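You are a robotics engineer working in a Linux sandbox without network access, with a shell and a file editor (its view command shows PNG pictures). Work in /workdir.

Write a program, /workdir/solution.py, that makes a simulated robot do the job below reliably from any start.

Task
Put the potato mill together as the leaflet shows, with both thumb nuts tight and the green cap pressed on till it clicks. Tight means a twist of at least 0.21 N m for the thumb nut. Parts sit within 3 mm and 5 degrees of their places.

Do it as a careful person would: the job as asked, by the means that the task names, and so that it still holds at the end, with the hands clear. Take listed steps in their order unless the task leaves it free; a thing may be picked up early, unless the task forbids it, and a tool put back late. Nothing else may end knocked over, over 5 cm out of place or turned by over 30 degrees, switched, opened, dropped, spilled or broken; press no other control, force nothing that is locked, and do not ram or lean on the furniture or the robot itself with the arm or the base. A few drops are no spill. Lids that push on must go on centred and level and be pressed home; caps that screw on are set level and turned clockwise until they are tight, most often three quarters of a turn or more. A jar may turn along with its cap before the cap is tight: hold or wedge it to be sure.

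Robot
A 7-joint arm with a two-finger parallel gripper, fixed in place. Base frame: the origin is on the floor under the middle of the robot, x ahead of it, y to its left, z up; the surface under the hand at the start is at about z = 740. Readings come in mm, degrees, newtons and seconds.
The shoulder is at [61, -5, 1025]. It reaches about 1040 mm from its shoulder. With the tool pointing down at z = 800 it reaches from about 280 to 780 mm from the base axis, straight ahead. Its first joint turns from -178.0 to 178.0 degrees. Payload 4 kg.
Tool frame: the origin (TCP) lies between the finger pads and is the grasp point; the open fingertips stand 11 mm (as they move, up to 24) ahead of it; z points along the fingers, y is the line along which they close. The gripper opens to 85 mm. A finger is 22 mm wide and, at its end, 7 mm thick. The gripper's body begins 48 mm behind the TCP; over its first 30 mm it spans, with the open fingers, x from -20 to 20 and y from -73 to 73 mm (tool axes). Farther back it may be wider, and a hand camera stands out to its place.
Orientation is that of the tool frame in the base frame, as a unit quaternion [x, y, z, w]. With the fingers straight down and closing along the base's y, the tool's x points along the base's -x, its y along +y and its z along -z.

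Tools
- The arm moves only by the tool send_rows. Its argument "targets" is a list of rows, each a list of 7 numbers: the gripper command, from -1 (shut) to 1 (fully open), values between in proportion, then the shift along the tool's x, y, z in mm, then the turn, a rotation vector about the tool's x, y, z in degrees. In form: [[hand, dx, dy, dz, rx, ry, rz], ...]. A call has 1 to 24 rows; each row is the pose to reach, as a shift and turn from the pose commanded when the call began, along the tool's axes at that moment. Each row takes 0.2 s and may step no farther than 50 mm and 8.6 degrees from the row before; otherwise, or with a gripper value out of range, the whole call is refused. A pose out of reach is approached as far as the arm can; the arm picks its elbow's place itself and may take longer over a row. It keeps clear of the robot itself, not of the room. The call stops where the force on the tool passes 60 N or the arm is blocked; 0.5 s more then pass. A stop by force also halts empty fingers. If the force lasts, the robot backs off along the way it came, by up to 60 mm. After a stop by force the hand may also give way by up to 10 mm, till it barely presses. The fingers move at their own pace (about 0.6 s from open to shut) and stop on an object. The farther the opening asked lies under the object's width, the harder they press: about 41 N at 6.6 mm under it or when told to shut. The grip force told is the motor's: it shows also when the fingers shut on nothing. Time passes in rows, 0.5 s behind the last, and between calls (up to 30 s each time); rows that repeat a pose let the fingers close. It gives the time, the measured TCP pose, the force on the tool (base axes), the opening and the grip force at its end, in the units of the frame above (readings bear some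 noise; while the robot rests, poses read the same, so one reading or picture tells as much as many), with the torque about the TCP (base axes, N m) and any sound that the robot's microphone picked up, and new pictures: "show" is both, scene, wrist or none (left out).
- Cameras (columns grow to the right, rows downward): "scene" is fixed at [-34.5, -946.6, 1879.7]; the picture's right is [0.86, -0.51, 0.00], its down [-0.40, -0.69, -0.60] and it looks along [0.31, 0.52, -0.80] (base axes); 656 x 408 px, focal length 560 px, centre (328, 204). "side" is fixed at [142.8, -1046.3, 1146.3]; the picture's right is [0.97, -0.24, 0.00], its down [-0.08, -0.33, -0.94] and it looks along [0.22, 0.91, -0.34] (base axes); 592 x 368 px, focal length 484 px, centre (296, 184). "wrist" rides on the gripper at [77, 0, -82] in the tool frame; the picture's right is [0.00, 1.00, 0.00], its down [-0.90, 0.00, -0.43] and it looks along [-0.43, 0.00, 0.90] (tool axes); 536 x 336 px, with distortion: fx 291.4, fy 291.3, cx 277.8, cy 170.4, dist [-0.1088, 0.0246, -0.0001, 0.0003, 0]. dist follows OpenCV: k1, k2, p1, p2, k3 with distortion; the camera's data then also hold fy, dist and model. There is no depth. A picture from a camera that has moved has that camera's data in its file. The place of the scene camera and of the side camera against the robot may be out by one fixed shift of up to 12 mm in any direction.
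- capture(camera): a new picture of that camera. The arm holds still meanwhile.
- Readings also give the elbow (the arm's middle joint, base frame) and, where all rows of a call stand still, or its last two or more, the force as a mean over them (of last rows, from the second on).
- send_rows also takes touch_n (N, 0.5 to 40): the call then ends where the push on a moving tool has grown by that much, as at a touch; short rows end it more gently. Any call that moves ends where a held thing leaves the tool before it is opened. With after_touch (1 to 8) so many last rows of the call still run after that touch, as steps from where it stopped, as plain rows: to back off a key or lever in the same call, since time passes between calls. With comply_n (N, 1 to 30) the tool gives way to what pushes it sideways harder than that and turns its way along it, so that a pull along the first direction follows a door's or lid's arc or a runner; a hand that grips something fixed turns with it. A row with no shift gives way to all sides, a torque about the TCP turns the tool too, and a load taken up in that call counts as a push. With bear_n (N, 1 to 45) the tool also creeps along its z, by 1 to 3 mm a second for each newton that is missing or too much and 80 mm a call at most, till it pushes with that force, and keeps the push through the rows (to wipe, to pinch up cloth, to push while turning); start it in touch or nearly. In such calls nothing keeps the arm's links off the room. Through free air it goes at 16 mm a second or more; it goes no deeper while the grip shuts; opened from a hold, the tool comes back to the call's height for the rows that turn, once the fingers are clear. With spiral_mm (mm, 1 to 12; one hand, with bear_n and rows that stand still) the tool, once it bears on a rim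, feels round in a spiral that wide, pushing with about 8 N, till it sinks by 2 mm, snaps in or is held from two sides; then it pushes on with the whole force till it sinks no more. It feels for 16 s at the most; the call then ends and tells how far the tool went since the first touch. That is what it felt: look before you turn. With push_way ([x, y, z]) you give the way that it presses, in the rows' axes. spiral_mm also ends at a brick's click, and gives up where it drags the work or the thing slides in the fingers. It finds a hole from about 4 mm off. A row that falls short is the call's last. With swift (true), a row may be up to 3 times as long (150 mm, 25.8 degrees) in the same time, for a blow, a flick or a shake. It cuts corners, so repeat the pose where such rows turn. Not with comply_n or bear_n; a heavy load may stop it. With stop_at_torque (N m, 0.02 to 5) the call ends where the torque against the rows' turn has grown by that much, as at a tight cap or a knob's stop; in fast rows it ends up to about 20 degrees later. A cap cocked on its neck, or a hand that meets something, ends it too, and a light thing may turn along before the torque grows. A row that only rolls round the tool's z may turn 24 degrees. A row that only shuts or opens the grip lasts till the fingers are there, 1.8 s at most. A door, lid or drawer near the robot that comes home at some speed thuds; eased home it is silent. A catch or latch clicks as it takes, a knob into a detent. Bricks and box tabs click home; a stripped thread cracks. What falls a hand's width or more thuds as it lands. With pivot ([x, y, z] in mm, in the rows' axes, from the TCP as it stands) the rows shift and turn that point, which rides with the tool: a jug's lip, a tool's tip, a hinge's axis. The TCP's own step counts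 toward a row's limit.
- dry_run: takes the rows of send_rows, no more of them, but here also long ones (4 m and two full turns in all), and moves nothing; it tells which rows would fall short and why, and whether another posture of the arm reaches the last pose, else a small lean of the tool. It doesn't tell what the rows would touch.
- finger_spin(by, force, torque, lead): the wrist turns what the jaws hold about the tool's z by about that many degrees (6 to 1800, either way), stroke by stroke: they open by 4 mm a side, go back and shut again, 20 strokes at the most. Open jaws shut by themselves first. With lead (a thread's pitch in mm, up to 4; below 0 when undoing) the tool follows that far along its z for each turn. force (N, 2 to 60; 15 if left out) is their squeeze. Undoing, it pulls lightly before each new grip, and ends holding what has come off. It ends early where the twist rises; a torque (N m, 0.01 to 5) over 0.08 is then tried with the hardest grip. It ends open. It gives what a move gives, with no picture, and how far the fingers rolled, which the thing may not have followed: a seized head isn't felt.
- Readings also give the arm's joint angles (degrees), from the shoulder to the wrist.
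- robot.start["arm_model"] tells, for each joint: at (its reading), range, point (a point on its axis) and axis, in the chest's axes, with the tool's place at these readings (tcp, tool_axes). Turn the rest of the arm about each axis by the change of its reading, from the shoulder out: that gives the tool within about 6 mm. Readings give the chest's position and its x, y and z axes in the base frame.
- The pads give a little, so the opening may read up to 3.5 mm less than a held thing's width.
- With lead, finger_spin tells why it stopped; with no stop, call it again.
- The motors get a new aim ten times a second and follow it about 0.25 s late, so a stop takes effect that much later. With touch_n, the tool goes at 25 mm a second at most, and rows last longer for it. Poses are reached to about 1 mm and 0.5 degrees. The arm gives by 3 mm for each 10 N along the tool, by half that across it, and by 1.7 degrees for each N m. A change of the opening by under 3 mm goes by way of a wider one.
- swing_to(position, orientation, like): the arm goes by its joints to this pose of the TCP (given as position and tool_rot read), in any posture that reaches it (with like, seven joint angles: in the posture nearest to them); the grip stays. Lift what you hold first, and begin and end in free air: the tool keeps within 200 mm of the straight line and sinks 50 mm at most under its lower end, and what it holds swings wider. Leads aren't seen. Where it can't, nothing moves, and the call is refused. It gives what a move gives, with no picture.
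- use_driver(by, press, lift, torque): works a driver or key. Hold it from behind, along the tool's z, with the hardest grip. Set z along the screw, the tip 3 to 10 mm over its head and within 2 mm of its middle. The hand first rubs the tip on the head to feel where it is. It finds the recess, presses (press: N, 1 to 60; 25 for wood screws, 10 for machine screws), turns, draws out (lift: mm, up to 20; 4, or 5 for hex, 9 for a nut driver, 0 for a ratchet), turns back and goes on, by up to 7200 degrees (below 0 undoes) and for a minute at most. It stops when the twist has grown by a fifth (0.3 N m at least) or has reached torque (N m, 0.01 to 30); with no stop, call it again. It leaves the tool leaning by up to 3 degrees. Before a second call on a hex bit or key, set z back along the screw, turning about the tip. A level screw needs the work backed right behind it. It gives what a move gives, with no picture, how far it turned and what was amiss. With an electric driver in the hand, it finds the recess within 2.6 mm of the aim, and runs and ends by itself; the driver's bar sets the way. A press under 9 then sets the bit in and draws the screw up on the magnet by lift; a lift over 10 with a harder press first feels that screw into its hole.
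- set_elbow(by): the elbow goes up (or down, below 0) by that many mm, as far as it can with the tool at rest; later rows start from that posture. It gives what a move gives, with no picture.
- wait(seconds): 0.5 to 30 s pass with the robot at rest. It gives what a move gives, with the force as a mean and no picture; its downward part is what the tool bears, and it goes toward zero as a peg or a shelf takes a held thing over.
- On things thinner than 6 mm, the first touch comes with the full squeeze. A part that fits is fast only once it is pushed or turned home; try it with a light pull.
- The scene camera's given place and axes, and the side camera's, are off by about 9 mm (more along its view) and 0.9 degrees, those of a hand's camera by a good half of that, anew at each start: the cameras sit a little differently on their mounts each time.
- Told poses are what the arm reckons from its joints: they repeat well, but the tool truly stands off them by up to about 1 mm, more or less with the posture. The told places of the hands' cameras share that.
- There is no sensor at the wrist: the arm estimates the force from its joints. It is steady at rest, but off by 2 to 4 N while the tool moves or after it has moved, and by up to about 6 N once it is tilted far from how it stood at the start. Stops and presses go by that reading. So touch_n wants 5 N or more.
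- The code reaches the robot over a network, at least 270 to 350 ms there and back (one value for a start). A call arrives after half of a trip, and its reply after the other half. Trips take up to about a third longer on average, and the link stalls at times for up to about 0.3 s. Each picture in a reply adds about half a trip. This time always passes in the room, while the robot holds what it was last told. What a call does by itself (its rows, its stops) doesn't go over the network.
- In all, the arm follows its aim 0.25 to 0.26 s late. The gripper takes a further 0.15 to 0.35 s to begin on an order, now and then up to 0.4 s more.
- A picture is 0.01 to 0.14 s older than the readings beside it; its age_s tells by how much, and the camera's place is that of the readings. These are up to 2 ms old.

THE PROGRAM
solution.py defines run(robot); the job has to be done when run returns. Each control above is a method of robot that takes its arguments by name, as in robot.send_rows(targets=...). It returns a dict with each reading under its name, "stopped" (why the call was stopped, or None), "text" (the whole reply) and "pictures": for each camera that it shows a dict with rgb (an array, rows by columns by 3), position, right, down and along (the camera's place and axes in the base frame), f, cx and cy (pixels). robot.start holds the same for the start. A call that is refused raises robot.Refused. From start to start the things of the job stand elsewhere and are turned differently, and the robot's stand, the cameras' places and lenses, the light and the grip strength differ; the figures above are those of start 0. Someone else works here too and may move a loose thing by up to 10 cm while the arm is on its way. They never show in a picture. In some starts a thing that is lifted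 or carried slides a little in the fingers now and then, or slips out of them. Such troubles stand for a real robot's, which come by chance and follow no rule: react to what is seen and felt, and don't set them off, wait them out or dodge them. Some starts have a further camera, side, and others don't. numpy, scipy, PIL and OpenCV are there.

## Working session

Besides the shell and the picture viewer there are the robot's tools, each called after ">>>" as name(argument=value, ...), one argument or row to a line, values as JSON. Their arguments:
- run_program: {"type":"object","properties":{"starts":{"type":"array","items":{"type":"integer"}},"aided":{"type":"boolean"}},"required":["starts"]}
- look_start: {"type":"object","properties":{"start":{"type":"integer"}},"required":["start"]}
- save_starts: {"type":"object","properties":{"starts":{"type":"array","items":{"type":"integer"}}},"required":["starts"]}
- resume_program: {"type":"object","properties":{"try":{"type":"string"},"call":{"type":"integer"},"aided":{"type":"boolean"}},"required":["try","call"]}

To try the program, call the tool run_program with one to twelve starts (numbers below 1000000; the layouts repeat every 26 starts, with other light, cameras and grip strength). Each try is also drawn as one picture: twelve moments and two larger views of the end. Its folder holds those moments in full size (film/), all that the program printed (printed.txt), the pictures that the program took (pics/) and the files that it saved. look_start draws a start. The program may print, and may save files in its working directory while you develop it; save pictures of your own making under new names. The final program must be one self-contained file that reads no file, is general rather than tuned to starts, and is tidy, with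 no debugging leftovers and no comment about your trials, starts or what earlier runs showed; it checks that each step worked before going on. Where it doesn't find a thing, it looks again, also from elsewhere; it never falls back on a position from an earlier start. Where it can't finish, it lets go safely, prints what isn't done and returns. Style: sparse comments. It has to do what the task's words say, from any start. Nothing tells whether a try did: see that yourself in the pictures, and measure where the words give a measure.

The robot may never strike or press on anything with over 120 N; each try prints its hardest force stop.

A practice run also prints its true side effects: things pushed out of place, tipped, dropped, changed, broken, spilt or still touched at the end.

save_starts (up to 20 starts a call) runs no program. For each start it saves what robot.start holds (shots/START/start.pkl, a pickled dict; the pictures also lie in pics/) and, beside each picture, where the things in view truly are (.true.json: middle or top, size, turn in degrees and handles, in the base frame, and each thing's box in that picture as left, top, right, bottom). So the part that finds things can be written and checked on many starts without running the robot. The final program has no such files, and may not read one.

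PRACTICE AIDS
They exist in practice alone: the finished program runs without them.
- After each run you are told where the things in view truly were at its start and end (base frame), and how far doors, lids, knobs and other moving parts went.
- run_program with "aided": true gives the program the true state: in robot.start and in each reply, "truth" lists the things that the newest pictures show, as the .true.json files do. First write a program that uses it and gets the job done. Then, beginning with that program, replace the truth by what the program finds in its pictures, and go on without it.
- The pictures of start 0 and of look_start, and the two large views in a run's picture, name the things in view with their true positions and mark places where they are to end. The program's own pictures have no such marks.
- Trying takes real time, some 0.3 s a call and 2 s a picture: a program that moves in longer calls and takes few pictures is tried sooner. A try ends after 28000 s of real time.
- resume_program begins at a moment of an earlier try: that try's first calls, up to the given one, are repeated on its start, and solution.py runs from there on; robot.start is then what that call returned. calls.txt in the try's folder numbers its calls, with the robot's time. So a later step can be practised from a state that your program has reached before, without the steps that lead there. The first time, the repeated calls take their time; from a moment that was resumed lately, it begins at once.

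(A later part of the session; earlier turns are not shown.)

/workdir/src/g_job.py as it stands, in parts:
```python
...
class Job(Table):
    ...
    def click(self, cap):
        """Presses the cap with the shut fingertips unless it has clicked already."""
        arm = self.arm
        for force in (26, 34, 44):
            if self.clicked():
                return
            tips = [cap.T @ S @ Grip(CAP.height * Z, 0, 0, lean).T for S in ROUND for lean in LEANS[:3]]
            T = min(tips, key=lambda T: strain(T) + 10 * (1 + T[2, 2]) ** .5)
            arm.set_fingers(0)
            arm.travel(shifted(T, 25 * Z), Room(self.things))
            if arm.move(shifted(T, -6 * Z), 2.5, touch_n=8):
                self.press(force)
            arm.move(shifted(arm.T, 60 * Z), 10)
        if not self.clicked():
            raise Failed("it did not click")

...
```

```bash
cd /workdir; grep -E '^(down|felt|placed|TROUBLE|END|ASTRAY|in hand|=====|seated|perched)|heard|spiral|bear' runs/022_start22/log.txt | cut -c1-420 | sed -E 's/ q \[[^]]*\]//; s/.push_way.: \[[^]]*\], //'
```

```text
===== crank 0 844
in hand 0.76 0.88 shift [-1.14, 0.54, 1.83] turn [0.08, 0.09, -0.05] TRUE-est [-1.8, 1.1, 1.8] c [152, 490, 967] yaw -92.0/-92 tilt 0/0.4
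in hand 0.85 0.85 shift [-0.18, 0.14, 0.13] turn [0.14, 0.03, -0.15] TRUE-est [-1.7, 1.3, 2.2] c [121, 492, 958] yaw -92.0/-92 tilt 0/0.2
ASTRAY [2.94, -1.9, 0.0]
down left 23.73 rise 25.5 [0.74, 0.98] [-1.4, -1.0, 0.1]
in hand 0.88 0.88 shift [-0.11, 0.04, 0.12] turn [0.04, 0.02, 0.02] TRUE-est [-2.1, 1.2, 2.1] c [121, 491, 958] yaw -92.0/-92 tilt 0/0.3
ASTRAY [2.94, -1.9, 0.0]
down left 21.79 rise 25.5 [0.65, 0.48] [-1.2, -0.2, -2.7]
  #23 send_rows {'bear_n': 9, 'spiral_mm': 4, 'n': 8, 'to': [-1.0, 0.0, 0.0, 0.0, 0.0, 0.0, 0.0]} t 898.9 p [119.3, 479.6, 922.5] F [-1, 0, 1] w 21.8 stopped in row 8: it sank and bears again, or is held from two sides; the commanded pose is now the measured one the tool went since the first touch: [-5.7, -0
felt -4.21 [-5.65, -0.32] [-1.1, -0.5, 0.6]
placed 0.68 [0.17, -1.49, 0.0] TRUE-est [-1.5, -0.2, -0.2] c [120, 488, 919] yaw -90.0/-90 tilt 5/1.2
===== cap 27 904
in hand 0.63 0.63 shift [-0.18, 0.83, -0.1] turn [0.02, 0.03, -0.0] TRUE-est [-2.2, 1.3, -0.2] c [100, 491, 951] yaw 156.0/179 tilt 1/0.1
in hand 0.64 0.64 shift [-0.06, 0.12, 0.04] turn [0.0, 0.02, -0.0] TRUE-est [-2.1, 1.6, 0.6] c [121, 491, 941] yaw 157.0/179 tilt 2/0.3
ASTRAY [-3.92, -0.79, 0.0]
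down left 9.04 rise 11.5 [-0.1, 0.58] [-2.0, -1.0, 1.6]
in hand 0.63 0.63 shift [-0.01, -0.01, 0.09] turn [0.02, 0.01, -0.0] TRUE-est [-1.2, 1.8, 0.3] c [121, 491, 941] yaw 157.0/179 tilt 2/0.3
ASTRAY [-3.92, -0.79, 0.0]
down left 9.14 rise 11.5 [-0.03, 0.69] [-0.9, -0.8, 2.9]
  #50 send_rows {'bear_n': 9, 'spiral_mm': 4, 'n': 8, 'to': [-1.0, 0.0, 0.0, 0.0, 0.0, 0.0, 0.0]} t 952.7 p [125.5, 488.1, 938.6] F [-2, 0, 2] w 19.5 stopped in row 8: it sank and bears again, or is held from two sides; the commanded pose is now the measured one the tool went since the first touch: [4.6, -0.7
felt -1.96 [4.87, -0.31] [-1.5, -0.2, 1.9]
END [(' base', [120.0, 490.0, 821.0], 0), ('indle', [121.0, 490.0, 872.0], 2), ('crank', [121.0, 488.0, 919.0], 4), ('d cap', [121.0, 488.0, 918.0], 2)]
```

```bash
cd /workdir; grep -A12 '^  #49 ' runs/022_start22/log.txt | grep -v '^END' | sed -E 's/ q \[[^]]*\]//; s/.push_way.: \[[^]]*\], //' | cut -c1-520; grep '^  #23 ' runs/022_start22/log.txt | cut -c330-700
```

```text
  #49 send_rows {'touch_n': 10, 'n': 9, 'to': [-1.0, 2.2, -0.7, 11.6, -0.0, -0.2, -0.1]} t 946.7 p [120.6, 489.1, 949.7] F [-1, -1, 3] w 19.5 stopped in row 8: the force on the tool changed by as much as was asked; the commanded pose now lies on the row's line, as far along as the tool got 
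down left 9.14 rise 11.5 [-0.03, 0.69] [-0.9, -0.8, 2.9]
  #50 send_rows {'bear_n': 9, 'spiral_mm': 4, 'n': 8, 'to': [-1.0, 0.0, 0.0, 0.0, 0.0, 0.0, 0.0]} t 952.7 p [125.5, 488.1, 938.6] F [-2, 0, 2] w 19.5 stopped in row 8: it sank and bears again, or is held from two sides; the commanded pose is now the measured one the tool went since the first touch: [4.6, -0.7, -10.8] | heard: snap
felt -1.96 [4.87, -0.31] [-1.5, -0.2, 1.9]
  #51 send_rows {'n': 1, 'to': [-0.2, 0.0, 0.0, 0.0, 0.0, 0.0, 0.0]} t 954.2 p [125.5, 488.0, 938.6] F [-2, 0, 1] w 33.9  
  #52 send_rows {'n': 4, 'to': [-0.2, -0.0, -0.0, -20.0, 0.0, 0.0, 0.0]} t 955.8 p [130.1, 487.5, 958.4] F [-2, 0, -1] w 33.9  
  #53 send_rows {'n': 4, 'to': [-0.2, -0.0, 0.0, -40.0, 0.0, 0.0, 0.0]} t 957.5 p [138.0, 486.9, 997.5] F [-1, 1, -2] w 33.9  
DONE
  #54 capture wrist
  #55 send_rows {'n': 4, 'to': [-0.2, -11.4, -1.1, -52.3, 0.0, 0.0, 0.0]} t 959.6 p [138.6, 486.5, 1050.8] F [-2, -1, -1] w 33.9  
real 194.9 cpu 4.74 sim 959.6
; the commanded pose is now the measured one the tool went since the first touch: [-5.7, -0.7, -25.8]
```

```bash
cd /workdir && sed -i 's/for force in (26, 34, 44):/for force in (20, 30, 44):/' src/g_job.py && ./build.sh dev/hook.py dev/world.py dev/run_dev.py && df -h /workdir | tail -1
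```

```text
1786 solution.py
/dev/vda        252G  4.5G   77G   6% /
```

>>> run_program(
  starts=[26,27,30,31,32,33,34,37,39,41,42,44],
  aided=true,
)

```text
start 26: the program ran to its end; ended at 790 s after 331 calls; force stops 0; side effects: none; picture: runs/023_start26/film.png
truly, at the start (base frame, mm): mill base middle [440.0, -166.0, 821.0], turned -85.0 degrees; catch bowl middle [285.0, 186.0, 766.0], turned -26.0 degrees; mill hopper middle [505.0, 189.0, 766.0], turned -161.0 degrees; sieve disc middle [246.0, -359.0, 749.0], turned 101.0 degrees; paddle spindle middle [222.0, -105.0, 788.0], turned 73.0 degrees; brass collar middle [418.0, -561.0, 752.0], turned -116.0 degrees; black sleeve middle [570.0, -433.0, 770.0], turned -127.0 degrees; cream sleeve middle [572.0, -205.0, 766.0], turned -85.0 degrees; black sleeve middle [331.0, -244.0, 770.0], turned -90.0 degrees; cream sleeve middle [555.0, -277.0, 766.0], turned 80.0 degrees; bridge bar middle [279.0, -95.0, 746.0], turned -89.0 degrees; mill crank middle [313.0, -484.0, 765.0], turned -156.0 degrees; thumb nut middle [339.0, -552.0, 747.0], turned -86.0 degrees; thumb nut middle [588.0, -518.0, 747.0], turned 164.0 degrees; end cap middle [375.0, -381.0, 749.0], turned 49.0 degrees; parts stand middle [477.0, -415.0, 756.0], turned -90.0 degrees
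truly, at the end (base frame, mm): mill base middle [440.0, -166.0, 821.0], turned -85.0 degrees; catch bowl middle [439.0, -166.0, 784.0], turned -53.0 degrees; mill hopper middle [440.0, -165.0, 844.0], turned 95.0 degrees; sieve disc middle [439.0, -166.0, 831.0], turned 164.0 degrees; paddle spindle middle [439.0, -166.0, 872.0], turned 95.0 degrees; brass collar middle [439.0, -166.0, 865.0], turned -95.0 degrees; black sleeve middle [447.0, -260.0, 788.0], turned -114.0 degrees; cream sleeve middle [448.0, -259.0, 852.0], turned -93.0 degrees; black sleeve middle [432.0, -73.0, 788.0], turned -51.0 degrees; cream sleeve middle [432.0, -73.0, 852.0], turned 26.0 degrees; bridge bar middle [440.0, -165.0, 884.0], turned -85.0 degrees; mill crank middle [313.0, -484.0, 765.0], turned -156.0 degrees; thumb nut middle [432.0, -72.0, 897.0], turned -155.0 degrees; thumb nut middle [448.0, -260.0, 897.0], turned 81.0 degrees; end cap middle [375.0, -381.0, 749.0], turned 49.0 degrees; parts stand middle [477.0, -415.0, 756.0], turned -90.0 degrees
failed a move was refused: row 1 steps farther than a row can; nothing moved

start 27: the program ran to its end; ended at 1325 s after 540 calls; force stops 0; side effects: none; picture: runs/023_start27/film.png
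truly, at the start (base frame, mm): mill base middle [55.0, 479.0, 821.0], turned -21.0 degrees; catch bowl middle [-178.0, 339.0, 766.0], turned -93.0 degrees; mill hopper middle [-252.0, 534.0, 766.0], turned -24.0 degrees; sieve disc middle [307.0, 342.0, 749.0], turned -4.0 degrees; paddle spindle middle [147.0, 306.0, 799.0], turned -82.0 degrees; brass collar middle [236.0, 534.0, 752.0], turned 71.0 degrees; black sleeve middle [228.0, 319.0, 770.0], turned -84.0 degrees; cream sleeve middle [439.0, 372.0, 766.0], turned -124.0 degrees; black sleeve middle [395.0, 310.0, 770.0], turned -165.0 degrees; cream sleeve middle [481.0, 531.0, 776.0], turned 54.0 degrees; bridge bar middle [89.0, 308.0, 746.0], turned 1.0 degrees; mill crank middle [393.0, 439.0, 765.0], turned 4.0 degrees; thumb nut middle [520.0, 338.0, 747.0], turned 104.0 degrees; thumb nut middle [496.0, 421.0, 747.0], turned -5.0 degrees; end cap middle [-88.0, 293.0, 749.0], turned 179.0 degrees; leaflet middle [120.0, 753.0, 873.0], turned 3.0 degrees
truly, at the end (base frame, mm): mill base middle [55.0, 478.0, 821.0], turned -21.0 degrees; catch bowl middle [55.0, 479.0, 784.0], turned -69.0 degrees; mill hopper middle [55.0, 479.0, 844.0], turned -21.0 degrees; sieve disc middle [54.0, 478.0, 831.0], turned 3.0 degrees; paddle spindle middle [54.0, 478.0, 872.0], turned -21.0 degrees; brass collar middle [54.0, 478.0, 865.0], turned 85.0 degrees; black sleeve middle [142.0, 445.0, 788.0], turned -70.0 degrees; cream sleeve middle [-33.0, 511.0, 852.0], turned -23.0 degrees; black sleeve middle [-33.0, 512.0, 788.0], turned -100.0 degrees; cream sleeve middle [142.0, 445.0, 852.0], turned 138.0 degrees; bridge bar middle [55.0, 478.0, 884.0], turned 159.0 degrees; mill crank middle [54.0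, 478.0, 919.0], turned 159.0 degrees; thumb nut middle [-33.0, 511.0, 897.0], turned 153.0 degrees; thumb nut middle [143.0, 445.0, 897.0], turned -32.0 degrees; end cap middle [55.0, 477.0, 918.0], turned 173.0 degrees; leaflet middle [120.0, 753.0, 873.0], turned 3.0 degrees
cap: the arm was stopped: stopped in row 4: the arm was blocked (arm near the robot's body); the commanded pose is now the measured one
done

start 30: the program ran to its end; ended at 516 s after 203 calls; force stops 0; side effects: none; picture: runs/023_start30/film.png
truly, at the start (base frame, mm): mill base middle [416.0, 333.0, 821.0], turned -39.0 degrees; catch bowl middle [103.0, 405.0, 766.0], turned -58.0 degrees; mill hopper middle [188.0, 597.0, 766.0], turned 137.0 degrees; sieve disc middle [395.0, 115.0, 749.0], turned 143.0 degrees; paddle spindle middle [294.0, 226.0, 799.0], turned -139.0 degrees; brass collar middle [507.0, 117.0, 752.0], turned 128.0 degrees; black sleeve middle [250.0, 336.0, 770.0], turned -63.0 degrees; cream sleeve middle [522.0, 407.0, 766.0], turned 20.0 degrees; black sleeve middle [777.0, 272.0, 770.0], turned -147.0 degrees; cream sleeve middle [612.0, -12.0, 766.0], turned -132.0 degrees; bridge bar middle [262.0, 256.0, 746.0], turned -45.0 degrees; mill crank middle [821.0, 176.0, 765.0], turned -126.0 degrees; thumb nut middle [503.0, -39.0, 747.0], turned -53.0 degrees; thumb nut middle [609.0, 63.0, 747.0], turned -124.0 degrees; end cap middle [360.0, 533.0, 749.0], turned 63.0 degrees; parts stand middle [631.0, 186.0, 756.0], turned -45.0 degrees
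truly, at the end (base frame, mm): mill base middle [416.0, 333.0, 821.0], turned -39.0 degrees; catch bowl middle [416.0, 333.0, 784.0], turned -169.0 degrees; mill hopper middle [407.0, 324.0, 844.0], turned 136.0 degrees; sieve disc middle [395.0, 115.0, 749.0], turned 143.0 degrees; paddle spindle middle [294.0, 226.0, 799.0], turned -139.0 degrees; brass collar middle [507.0, 117.0, 752.0], turned 128.0 degrees; black sleeve middle [342.0, 392.0, 788.0], turned -72.0 degrees; cream sleeve middle [522.0, 407.0, 766.0], turned 20.0 degrees; black sleeve middle [489.0, 274.0, 788.0], turned -99.0 degrees; cream sleeve middle [612.0, -12.0, 766.0], turned -132.0 degrees; bridge bar middle [262.0, 256.0, 746.0], turned -45.0 degrees; mill crank middle [821.0, 176.0, 765.0], turned -126.0 degrees; thumb nut middle [503.0, -39.0, 747.0], turned -53.0 degrees; thumb nut middle [609.0, 63.0, 747.0], turned -124.0 degrees; parts stand middle [631.0, 186.0, 756.0], turned -45.0 degrees; leaflet middle [598.0, 532.0, 873.0], turned -42.0 degrees
hopper: it does not show in its place
failed it was not found

start 31: the program ran to its end; ended at 1446 s after 572 calls; force stops 0; side effects: none; picture: runs/023_start31/film.png
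truly, at the start (base frame, mm): mill base middle [142.0, 549.0, 821.0], turned 179.0 degrees; catch bowl middle [-110.0, 440.0, 766.0], turned -9.0 degrees; mill hopper middle [-148.0, 687.0, 766.0], turned -118.0 degrees; sieve disc middle [395.0, 380.0, 749.0], turned 0.0 degrees; paddle spindle middle [299.0, 300.0, 788.0], turned -177.0 degrees; brass collar middle [554.0, 391.0, 752.0], turned -65.0 degrees; black sleeve middle [128.0, 325.0, 770.0], turned -8.0 degrees; cream sleeve middle [342.0, 606.0, 776.0], turned -14.0 degrees; black sleeve middle [476.0, 696.0, 770.0], turned -4.0 degrees; cream sleeve middle [595.0, 433.0, 766.0], turned -173.0 degrees; bridge bar middle [207.0, 407.0, 746.0], turned -15.0 degrees; mill crank middle [440.0, 470.0, 765.0], turned -17.0 degrees; thumb nut middle [485.0, 359.0, 747.0], turned -100.0 degrees; thumb nut middle [560.0, 480.0, 747.0], turned -176.0 degrees; end cap middle [176.0, 653.0, 749.0], turned 158.0 degrees; parts stand middle [427.0, 589.0, 756.0], turned 0.0 degrees
truly, at the end (base frame, mm): mill base middle [142.0, 549.0, 821.0], turned 179.0 degrees; catch bowl middle [143.0, 547.0, 784.0], turned -100.0 degrees; mill hopper middle [142.0, 549.0, 844.0], turned 179.0 degrees; sieve disc middle [142.0, 549.0, 831.0], turned 42.0 degrees; paddle spindle middle [142.0, 549.0, 872.0], turned 179.0 degrees; brass collar middle [141.0, 548.0, 865.0], turned -81.0 degrees; black sleeve middle [235.0, 547.0, 788.0], turned -3.0 degrees; cream sleeve middle [235.0, 546.0, 852.0], turned -59.0 degrees; black sleeve middle [48.0, 551.0, 788.0], turned 98.0 degrees; cream sleeve middle [48.0, 551.0, 852.0], turned -85.0 degrees; bridge bar middle [142.0, 549.0, 884.0], turned 178.0 degrees; mill crank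 middle [141.0, 549.0, 919.0], turned 179.0 degrees; thumb nut middle [236.0, 546.0, 897.0], turned 153.0 degrees; thumb nut middle [48.0, 551.0, 897.0], turned -103.0 degrees; end cap middle [141.0, 548.0, 919.0], turned -173.0 degrees; leaflet middle [201.0, 797.0, 873.0], turned -3.0 degrees
sieve disc: it is not where it was
done

start 32: the program ran to its end; ended at 632 s after 284 calls; force stops 0; side effects: none; picture: runs/023_start32/film.png
truly, at the start (base frame, mm): mill base middle [47.0, 468.0, 821.0], turned -9.0 degrees; catch bowl middle [-192.0, 389.0, 766.0], turned -45.0 degrees; mill hopper middle [-302.0, 601.0, 766.0], turned 9.0 degrees; sieve disc middle [270.0, 305.0, 749.0], turned 40.0 degrees; paddle spindle middle [-23.0, 617.0, 788.0], turned -169.0 degrees; brass collar middle [482.0, 428.0, 752.0], turned 15.0 degrees; black sleeve middle [126.0, 599.0, 770.0], turned -132.0 degrees; cream sleeve middle [-17.0, 349.0, 766.0], turned 157.0 degrees; black sleeve middle [252.0, 499.0, 780.0], turned -114.0 degrees; cream sleeve middle [177.0, 598.0, 766.0], turned -67.0 degrees; bridge bar middle [68.0, 292.0, 746.0], turned 176.0 degrees; mill crank middle [416.0, 339.0, 765.0], turned -179.0 degrees; thumb nut middle [417.0, 273.0, 747.0], turned 40.0 degrees; thumb nut middle [223.0, 414.0, 747.0], turned 117.0 degrees; end cap middle [67.0, 620.0, 749.0], turned -77.0 degrees; leaflet middle [45.0, 759.0, 873.0], turned 0.0 degrees
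truly, at the end (base frame, mm): mill base middle [47.0, 468.0, 821.0], turned -8.0 degrees; catch bowl middle [47.0, 469.0, 784.0], turned 8.0 degrees; mill hopper middle [46.0, 468.0, 844.0], turned -9.0 degrees; sieve disc middle [45.0, 468.0, 831.0], turned 60.0 degrees; paddle spindle middle [46.0, 468.0, 872.0], turned 172.0 degrees; brass collar middle [45.0, 467.0, 865.0], turned 37.0 degrees; black sleeve middle [140.0, 454.0, 788.0], turned -62.0 degrees; cream sleeve middle [139.0, 455.0, 852.0], turned -30.0 degrees; black sleeve middle [-46.0, 482.0, 788.0], turned -92.0 degrees; cream sleeve middle [-46.0, 481.0, 852.0], turned 14.0 degrees; bridge bar middle [46.0, 468.0, 884.0], turned 171.0 degrees; mill crank middle [416.0, 339.0, 765.0], turned -179.0 degrees; thumb nut middle [-46.0, 482.0, 897.0], turned 78.0 degrees; thumb nut middle [223.0, 414.0, 747.0], turned 117.0 degrees; end cap middle [67.0, 620.0, 749.0], turned -77.0 degrees; leaflet middle [45.0, 759.0, 873.0], turned 0.0 degrees
failed a move was refused: row 1 steps farther than a row can; nothing moved

start 33: the program ran to its end; ended at 650 s after 257 calls; force stops 0; side effects: none; picture: runs/023_start33/film.png
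truly, at the start (base frame, mm): mill base middle [551.0, 347.0, 821.0], turned -45.0 degrees; catch bowl middle [272.0, 451.0, 766.0], turned -165.0 degrees; mill hopper middle [374.0, 606.0, 766.0], turned -53.0 degrees; sieve disc middle [569.0, 111.0, 749.0], turned -154.0 degrees; paddle spindle middle [731.0, 343.0, 788.0], turned -22.0 degrees; brass collar middle [725.0, -79.0, 752.0], turned 134.0 degrees; black sleeve middle [689.0, 131.0, 780.0], turned 52.0 degrees; cream sleeve middle [630.0, 23.0, 766.0], turned 57.0 degrees; black sleeve middle [800.0, 233.0, 770.0], turned -8.0 degrees; cream sleeve middle [665.0, -6.0, 766.0], turned 119.0 degrees; bridge bar middle [441.0, 250.0, 746.0], turned 143.0 degrees; mill crank middle [781.0, 2.0, 765.0], turned -142.0 degrees; thumb nut middle [919.0, 124.0, 747.0], turned 113.0 degrees; thumb nut middle [666.0, 67.0, 747.0], turned 139.0 degrees; end cap middle [361.0, 236.0, 749.0], turned -163.0 degrees
truly, at the end (base frame, mm): mill base middle [551.0, 347.0, 821.0], turned -45.0 degrees; catch bowl middle [551.0, 346.0, 784.0], turned 91.0 degrees; mill hopper middle [560.0, 356.0, 844.0], turned -39.0 degrees; sieve disc middle [569.0, 111.0, 749.0], turned -154.0 degrees; paddle spindle middle [731.0, 343.0, 788.0], turned -22.0 degrees; brass collar middle [725.0, -79.0, 752.0], turned 134.0 degrees; black sleeve middle [485.0, 414.0, 788.0], turned 73.0 degrees; cream sleeve middle [630.0, 23.0, 766.0], turned 57.0 degrees; black sleeve middle [618.0, 280.0, 788.0], turned 23.0 degrees; cream sleeve middle [665.0, -6.0, 766.0], turned 119.0 degrees; bridge bar middle [441.0, 250.0, 746.0], turned 143.0 degrees; mill crank middle [781.0, 2.0, 765.0], turned -142.0 degrees; thumb nut middle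 [919.0, 124.0, 747.0], turned 113.0 degrees; thumb nut middle [666.0, 67.0, 747.0], turned 139.0 degrees; end cap middle [361.0, 236.0, 749.0], turned -163.0 degrees; parts stand middle [734.0, 151.0, 756.0], turned -44.0 degrees
hopper: it does not go on
hopper: it does not show in its place
failed it was not found

start 34: the program ran to its end; ended at 1388 s after 583 calls; force stops 0; side effects: none; picture: runs/023_start34/film.png
truly, at the start (base frame, mm): mill base middle [180.0, 544.0, 821.0], turned 1.0 degrees; catch bowl middle [-171.0, 373.0, 766.0], turned 58.0 degrees; mill hopper middle [-161.0, 624.0, 766.0], turned -125.0 degrees; sieve disc middle [395.0, 380.0, 749.0], turned 0.0 degrees; paddle spindle middle [272.0, 420.0, 788.0], turned 163.0 degrees; brass collar middle [291.0, 661.0, 752.0], turned 61.0 degrees; black sleeve middle [516.0, 712.0, 770.0], turned 27.0 degrees; cream sleeve middle [365.0, 531.0, 776.0], turned -7.0 degrees; black sleeve middle [430.0, 575.0, 780.0], turned 98.0 degrees; cream sleeve middle [471.0, 360.0, 766.0], turned -96.0 degrees; bridge bar middle [150.0, 374.0, 746.0], turned 13.0 degrees; mill crank middle [413.0, 463.0, 765.0], turned -3.0 degrees; thumb nut middle [609.0, 434.0, 747.0], turned 79.0 degrees; thumb nut middle [520.0, 357.0, 747.0], turned -51.0 degrees; end cap middle [3.0, 395.0, 749.0], turned -104.0 degrees; parts stand middle [451.0, 580.0, 756.0], turned 6.0 degrees
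truly, at the end (base frame, mm): mill base middle [180.0, 544.0, 821.0], turned 1.0 degrees; catch bowl middle [180.0, 543.0, 784.0], turned -60.0 degrees; mill hopper middle [181.0, 543.0, 844.0], turned -179.0 degrees; sieve disc middle [180.0, 544.0, 831.0], turned 69.0 degrees; paddle spindle middle [180.0, 544.0, 872.0], turned -179.0 degrees; brass collar middle [180.0, 543.0, 865.0], turned -13.0 degrees; black sleeve middle [86.0, 542.0, 788.0], turned 129.0 degrees; cream sleeve middle [86.0, 543.0, 852.0], turned -1.0 degrees; black sleeve middle [274.0, 546.0, 788.0], turned 94.0 degrees; cream sleeve middle [275.0, 546.0, 852.0], turned -110.0 degrees; bridge bar middle [180.0, 544.0, 884.0], turned 1.0 degrees; mill crank middle [182.0, 544.0, 919.0], turned 1.0 degrees; thumb nut middle [87.0, 542.0, 897.0], turned -13.0 degrees; thumb nut middle [274.0, 545.0, 897.0], turned -147.0 degrees; end cap middle [181.0, 544.0, 919.0], turned -117.0 degrees; leaflet middle [214.0, 803.0, 873.0], turned 1.0 degrees
bowl: it is not where it was
sieve disc: it slipped out of the fingers
thumb nut: it slipped out of the fingers
done

start 37: the program ran to its end; ended at 1124 s after 474 calls; force stops 0; side effects: none; picture: runs/023_start37/film.png
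truly, at the start (base frame, mm): mill base middle [411.0, -164.0, 821.0], turned -89.0 degrees; catch bowl middle [283.0, 118.0, 766.0], turned -176.0 degrees; mill hopper middle [490.0, 105.0, 766.0], turned -98.0 degrees; sieve disc middle [290.0, -562.0, 749.0], turned -129.0 degrees; paddle spindle middle [352.0, -428.0, 788.0], turned -127.0 degrees; brass collar middle [567.0, -273.0, 752.0], turned -47.0 degrees; black sleeve middle [448.0, -327.0, 780.0], turned -148.0 degrees; cream sleeve middle [233.0, -189.0, 766.0], turned 11.0 degrees; black sleeve middle [577.0, -382.0, 770.0], turned 153.0 degrees; cream sleeve middle [451.0, -547.0, 749.0], turned -9.0 degrees; bridge bar middle [296.0, -156.0, 746.0], turned -84.0 degrees; mill crank middle [238.0, -422.0, 765.0], turned 127.0 degrees; thumb nut middle [216.0, -248.0, 747.0], turned 14.0 degrees; thumb nut middle [627.0, -395.0, 747.0], turned -108.0 degrees; end cap middle [318.0, 9.0, 749.0], turned 4.0 degrees
truly, at the end (base frame, mm): mill base middle [410.0, -164.0, 821.0], turned -89.0 degrees; catch bowl middle [410.0, -164.0, 784.0], turned 140.0 degrees; mill hopper middle [410.0, -164.0, 844.0], turned -90.0 degrees; sieve disc middle [410.0, -164.0, 831.0], turned -83.0 degrees; paddle spindle middle [410.0, -163.0, 872.0], turned -90.0 degrees; brass collar middle [409.0, -163.0, 865.0], turned -26.0 degrees; black sleeve middle [411.0, -258.0, 788.0], turned -163.0 degrees; cream sleeve middle [410.0, -70.0, 852.0], turned -15.0 degrees; black sleeve middle [410.0, -70.0, 788.0], turned 172.0 degrees; cream sleeve middle [411.0, -257.0, 852.0], turned -83.0 degrees; bridge bar middle [410.0, -163.0, 884.0], turned -89.0 degrees; mill crank middle [410.0, -161.0, 919.0], turned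 90.0 degrees; thumb nut middle [409.0, -70.0, 897.0], turned -25.0 degrees; thumb nut middle [412.0, -258.0, 897.0], turned -72.0 degrees; end cap middle [410.0, -162.0, 918.0], turned -25.0 degrees; leaflet middle [711.0, -126.0, 873.0], turned -89.0 degrees
bridge: it slipped out of the fingers
done

start 39: the program ran to its end; ended at 1361 s after 564 calls; force stops 0; side effects: none; picture: runs/023_start39/film.png
truly, at the start (base frame, mm): mill base middle [95.0, 585.0, 821.0], turned 0.0 degrees; catch bowl middle [-269.0, 483.0, 766.0], turned -12.0 degrees; mill hopper middle [-174.0, 641.0, 766.0], turned 0.0 degrees; sieve disc middle [301.0, 456.0, 749.0], turned 13.0 degrees; paddle spindle middle [323.0, 708.0, 788.0], turned -1.0 degrees; brass collar middle [221.0, 687.0, 752.0], turned 93.0 degrees; black sleeve middle [177.0, 697.0, 770.0], turned -48.0 degrees; cream sleeve middle [40.0, 715.0, 766.0], turned 104.0 degrees; black sleeve middle [288.0, 566.0, 780.0], turned -163.0 degrees; cream sleeve middle [433.0, 525.0, 766.0], turned -142.0 degrees; bridge bar middle [54.0, 401.0, 746.0], turned -173.0 degrees; mill crank middle [498.0, 428.0, 765.0], turned -79.0 degrees; thumb nut middle [436.0, 442.0, 747.0], turned -23.0 degrees; thumb nut middle [512.0, 576.0, 747.0], turned 58.0 degrees; end cap middle [-74.0, 541.0, 749.0], turned -60.0 degrees
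truly, at the end (base frame, mm): mill base middle [95.0, 585.0, 821.0], turned 0.0 degrees; catch bowl middle [95.0, 585.0, 784.0], turned -71.0 degrees; mill hopper middle [95.0, 585.0, 844.0], turned 0.0 degrees; sieve disc middle [96.0, 585.0, 831.0], turned 44.0 degrees; paddle spindle middle [95.0, 585.0, 872.0], turned 0.0 degrees; brass collar middle [95.0, 584.0, 865.0], turned 47.0 degrees; black sleeve middle [1.0, 584.0, 788.0], turned -96.0 degrees; cream sleeve middle [188.0, 585.0, 852.0], turned 59.0 degrees; black sleeve middle [189.0, 585.0, 788.0], turned -114.0 degrees; cream sleeve middle [1.0, 584.0, 852.0], turned -36.0 degrees; bridge bar middle [94.0, 585.0, 884.0], turned 180.0 degrees; mill crank middle [92.0, 585.0, 919.0], turned -180.0 degrees; thumb nut middle [189.0, 585.0, 897.0], turned -81.0 degrees; thumb nut middle [1.0, 585.0, 897.0], turned 32.0 degrees; end cap middle [93.0, 584.0, 918.0], turned -135.0 degrees; leaflet middle [151.0, 841.0, 873.0], turned 0.0 degrees
bowl: the grip missed it
done

start 41: the program ran to its end; ended at 1241 s after 514 calls; force stops 0; side effects: none; picture: runs/023_start41/film.png
truly, at the start (base frame, mm): mill base middle [189.0, 545.0, 821.0], turned 90.0 degrees; catch bowl middle [-103.0, 348.0, 766.0], turned -17.0 degrees; mill hopper middle [-139.0, 572.0, 766.0], turned 67.0 degrees; sieve disc middle [395.0, 380.0, 749.0], turned 0.0 degrees; paddle spindle middle [507.0, 741.0, 788.0], turned 70.0 degrees; brass collar middle [309.0, 658.0, 752.0], turned -47.0 degrees; black sleeve middle [30.0, 669.0, 770.0], turned 99.0 degrees; cream sleeve middle [320.0, 487.0, 766.0], turned -92.0 degrees; black sleeve middle [498.0, 457.0, 770.0], turned -50.0 degrees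; cream sleeve middle [377.0, 461.0, 766.0], turned -65.0 degrees; bridge bar middle [159.0, 355.0, 746.0], turned 13.0 degrees; mill crank middle [554.0, 434.0, 765.0], turned -89.0 degrees; thumb nut middle [445.0, 464.0, 747.0], turned -12.0 degrees; thumb nut middle [366.0, 291.0, 747.0], turned -121.0 degrees; end cap middle [33.0, 523.0, 749.0], turned -104.0 degrees; leaflet middle [195.0, 801.0, 873.0], turned -1.0 degrees
truly, at the end (base frame, mm): mill base middle [189.0, 545.0, 821.0], turned 90.0 degrees; catch bowl middle [191.0, 545.0, 784.0], turned -60.0 degrees; mill hopper middle [189.0, 546.0, 844.0], turned 90.0 degrees; sieve disc middle [189.0, 546.0, 831.0], turned -30.0 degrees; paddle spindle middle [188.0, 545.0, 872.0], turned 90.0 degrees; brass collar middle [188.0, 546.0, 865.0], turned -91.0 degrees; black sleeve middle [188.0, 451.0, 788.0], turned 50.0 degrees; cream sleeve middle [188.0, 451.0, 852.0], turned -40.0 degrees; black sleeve middle [189.0, 639.0, 788.0], turned -23.0 degrees; cream sleeve middle [189.0, 639.0, 852.0], turned -48.0 degrees; bridge bar middle [188.0, 545.0, 884.0], turned 90.0 degrees; mill crank middle [189.0, 544.0, 919.0], turned -90.0 degrees; thumb nut middle [189.0, 451.0, 897.0], turned -13.0 degrees; thumb nut middle [189.0, 639.0, 897.0], turned -120.0 degrees; end cap middle [188.0, 545.0, 918.0], turned -164.0 degrees; leaflet middle [195.0, 801.0, 873.0], turned -1.0 degrees
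done

start 42: the program ran to its end; ended at 972 s after 402 calls; force stops 0; side effects: none; picture: runs/023_start42/film.png
truly, at the start (base frame, mm): mill base middle [115.0, 543.0, 821.0], turned -1.0 degrees; catch bowl middle [-197.0, 387.0, 766.0], turned 136.0 degrees; mill hopper middle [-136.0, 568.0, 766.0], turned 6.0 degrees; sieve disc middle [70.0, 329.0, 749.0], turned 94.0 degrees; paddle spindle middle [443.0, 428.0, 788.0], turned -29.0 degrees; brass collar middle [254.0, 420.0, 752.0], turned 122.0 degrees; black sleeve middle [214.0, 662.0, 770.0], turned 141.0 degrees; cream sleeve middle [575.0, 411.0, 766.0], turned -114.0 degrees; black sleeve middle [369.0, 364.0, 770.0], turned 23.0 degrees; cream sleeve middle [540.0, 662.0, 766.0], turned 68.0 degrees; bridge bar middle [61.0, 418.0, 746.0], turned 4.0 degrees; mill crank middle [478.0, 342.0, 765.0], turned 2.0 degrees; thumb nut middle [347.0, 432.0, 747.0], turned -26.0 degrees; thumb nut middle [523.0, 439.0, 747.0], turned 66.0 degrees; end cap middle [-120.0, 703.0, 749.0], turned 18.0 degrees; leaflet middle [176.0, 797.0, 873.0], turned -2.0 degrees
truly, at the end (base frame, mm): mill base middle [116.0, 543.0, 821.0], turned -1.0 degrees; catch bowl middle [116.0, 541.0, 784.0], turned 29.0 degrees; mill hopper middle [116.0, 543.0, 844.0], turned -1.0 degrees; sieve disc middle [115.0, 544.0, 831.0], turned 96.0 degrees; paddle spindle middle [116.0, 544.0, 872.0], turned -1.0 degrees; brass collar middle [115.0, 543.0, 865.0], turned 166.0 degrees; black sleeve middle [21.0, 544.0, 788.0], turned 102.0 degrees; cream sleeve middle [209.0, 541.0, 852.0], turned -176.0 degrees; black sleeve middle [209.0, 541.0, 788.0], turned 54.0 degrees; cream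 sleeve middle [22.0, 544.0, 852.0], turned 38.0 degrees; bridge bar middle [116.0, 543.0, 884.0], turned -1.0 degrees; mill crank middle [478.0, 342.0, 765.0], turned 2.0 degrees; thumb nut middle [210.0, 541.0, 897.0], turned -100.0 degrees; thumb nut middle [22.0, 544.0, 897.0], turned 154.0 degrees; leaflet middle [176.0, 797.0, 873.0], turned -2.0 degrees
failed a move was refused: row 1 steps farther than a row can; nothing moved

start 44: the program ran to its end; ended at 751 s after 326 calls; force stops 0; side effects: none; picture: runs/023_start44/film.png
truly, at the start (base frame, mm): mill base middle [139.0, 469.0, 821.0], turned -9.0 degrees; catch bowl middle [-136.0, 349.0, 766.0], turned -38.0 degrees; mill hopper middle [-199.0, 586.0, 766.0], turned -81.0 degrees; sieve disc middle [430.0, 285.0, 749.0], turned 127.0 degrees; paddle spindle middle [435.0, 718.0, 788.0], turned -166.0 degrees; brass collar middle [297.0, 371.0, 752.0], turned 112.0 degrees; black sleeve middle [359.0, 606.0, 749.0], turned -176.0 degrees; cream sleeve middle [449.0, 379.0, 766.0], turned -33.0 degrees; black sleeve middle [465.0, 664.0, 770.0], turned 94.0 degrees; cream sleeve middle [507.0, 497.0, 776.0], turned 173.0 degrees; bridge bar middle [136.0, 318.0, 746.0], turned 4.0 degrees; mill crank middle [552.0, 363.0, 765.0], turned 74.0 degrees; thumb nut middle [139.0, 255.0, 747.0], turned 31.0 degrees; thumb nut middle [522.0, 621.0, 747.0], turned 146.0 degrees; end cap middle [-67.0, 544.0, 749.0], turned 140.0 degrees; leaflet middle [156.0, 747.0, 873.0], turned -1.0 degrees
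truly, at the end (base frame, mm): mill base middle [139.0, 469.0, 821.0], turned -9.0 degrees; catch bowl middle [140.0, 469.0, 784.0], turned 12.0 degrees; mill hopper middle [139.0, 469.0, 844.0], turned -9.0 degrees; sieve disc middle [139.0, 469.0, 831.0], turned 163.0 degrees; paddle spindle middle [139.0, 469.0, 872.0], turned 172.0 degrees; brass collar middle [139.0, 469.0, 865.0], turned -167.0 degrees; black sleeve middle [231.0, 455.0, 788.0], turned -136.0 degrees; cream sleeve middle [46.0, 483.0, 852.0], turned 81.0 degrees; black sleeve middle [46.0, 483.0, 788.0], turned 91.0 degrees; cream sleeve middle [232.0, 454.0, 852.0], turned 134.0 degrees; bridge bar middle [138.0, 469.0, 884.0], turned -9.0 degrees; mill crank middle [552.0, 363.0, 765.0], turned 74.0 degrees; thumb nut middle [46.0, 483.0, 897.0], turned 90.0 degrees; thumb nut middle [522.0, 621.0, 747.0], turned 146.0 degrees; end cap middle [-67.0, 544.0, 749.0], turned 140.0 degrees; leaflet middle [156.0, 747.0, 873.0], turned -1.0 degrees
hopper: it is not where it was
failed a move was refused: row 1 steps farther than a row can; nothing moved
```

```bash
cd /workdir; wc -l src/*.py dev/*.py; cat build.sh
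```

```text
   216 src/a_geom.py
   202 src/b_parts.py
   133 src/c_view.py
   246 src/d_plan.py
   104 src/e_arm.py
   214 src/f_find.py
   573 src/g_job.py
    26 dev/base0.py
    13 dev/cam0.py
    11 dev/data.py
    53 dev/exp1.py
    30 dev/exp2.py
    21 dev/exp3.py
    22 dev/findtest.py
    25 dev/handtest.py
    30 dev/hook.py
    12 dev/inhand.py
    24 dev/lay.py
    20 dev/lib.py
    30 dev/meas1.py
    80 dev/meas2.py
    11 dev/meas3.py
    50 dev/meas4.py
    51 dev/meas5.py
    14 dev/miss.py
    16 dev/mont.py
    10 dev/nuts.py
    20 dev/plan_map.py
    25 dev/plantest.py
    14 dev/prep.py
    52 dev/run_aided.py
    55 dev/run_dev.py
    14 dev/run_survey.py
    17 dev/s2.py
     8 dev/show.py
    11 dev/slips.py
    17 dev/state.py
     8 dev/sub.py
    12 dev/survey.py
    12 dev/t1.py
     6 dev/t10.py
    12 dev/t11.py
    12 dev/t2.py
    13 dev/t3.py
    12 dev/t4.py
    16 dev/t5.py
    21 dev/t6.py
     5 dev/t7.py
    24 dev/t8.py
    10 dev/t9.py
     5 dev/trace.py
    13 dev/world.py
  2651 total
#!/bin/bash
# build.sh [extra dev files...] -> solution.py
cd /workdir; cat src/*.py "$@" > solution.py; python -m py_compile solution.py && wc -l solution.py
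```

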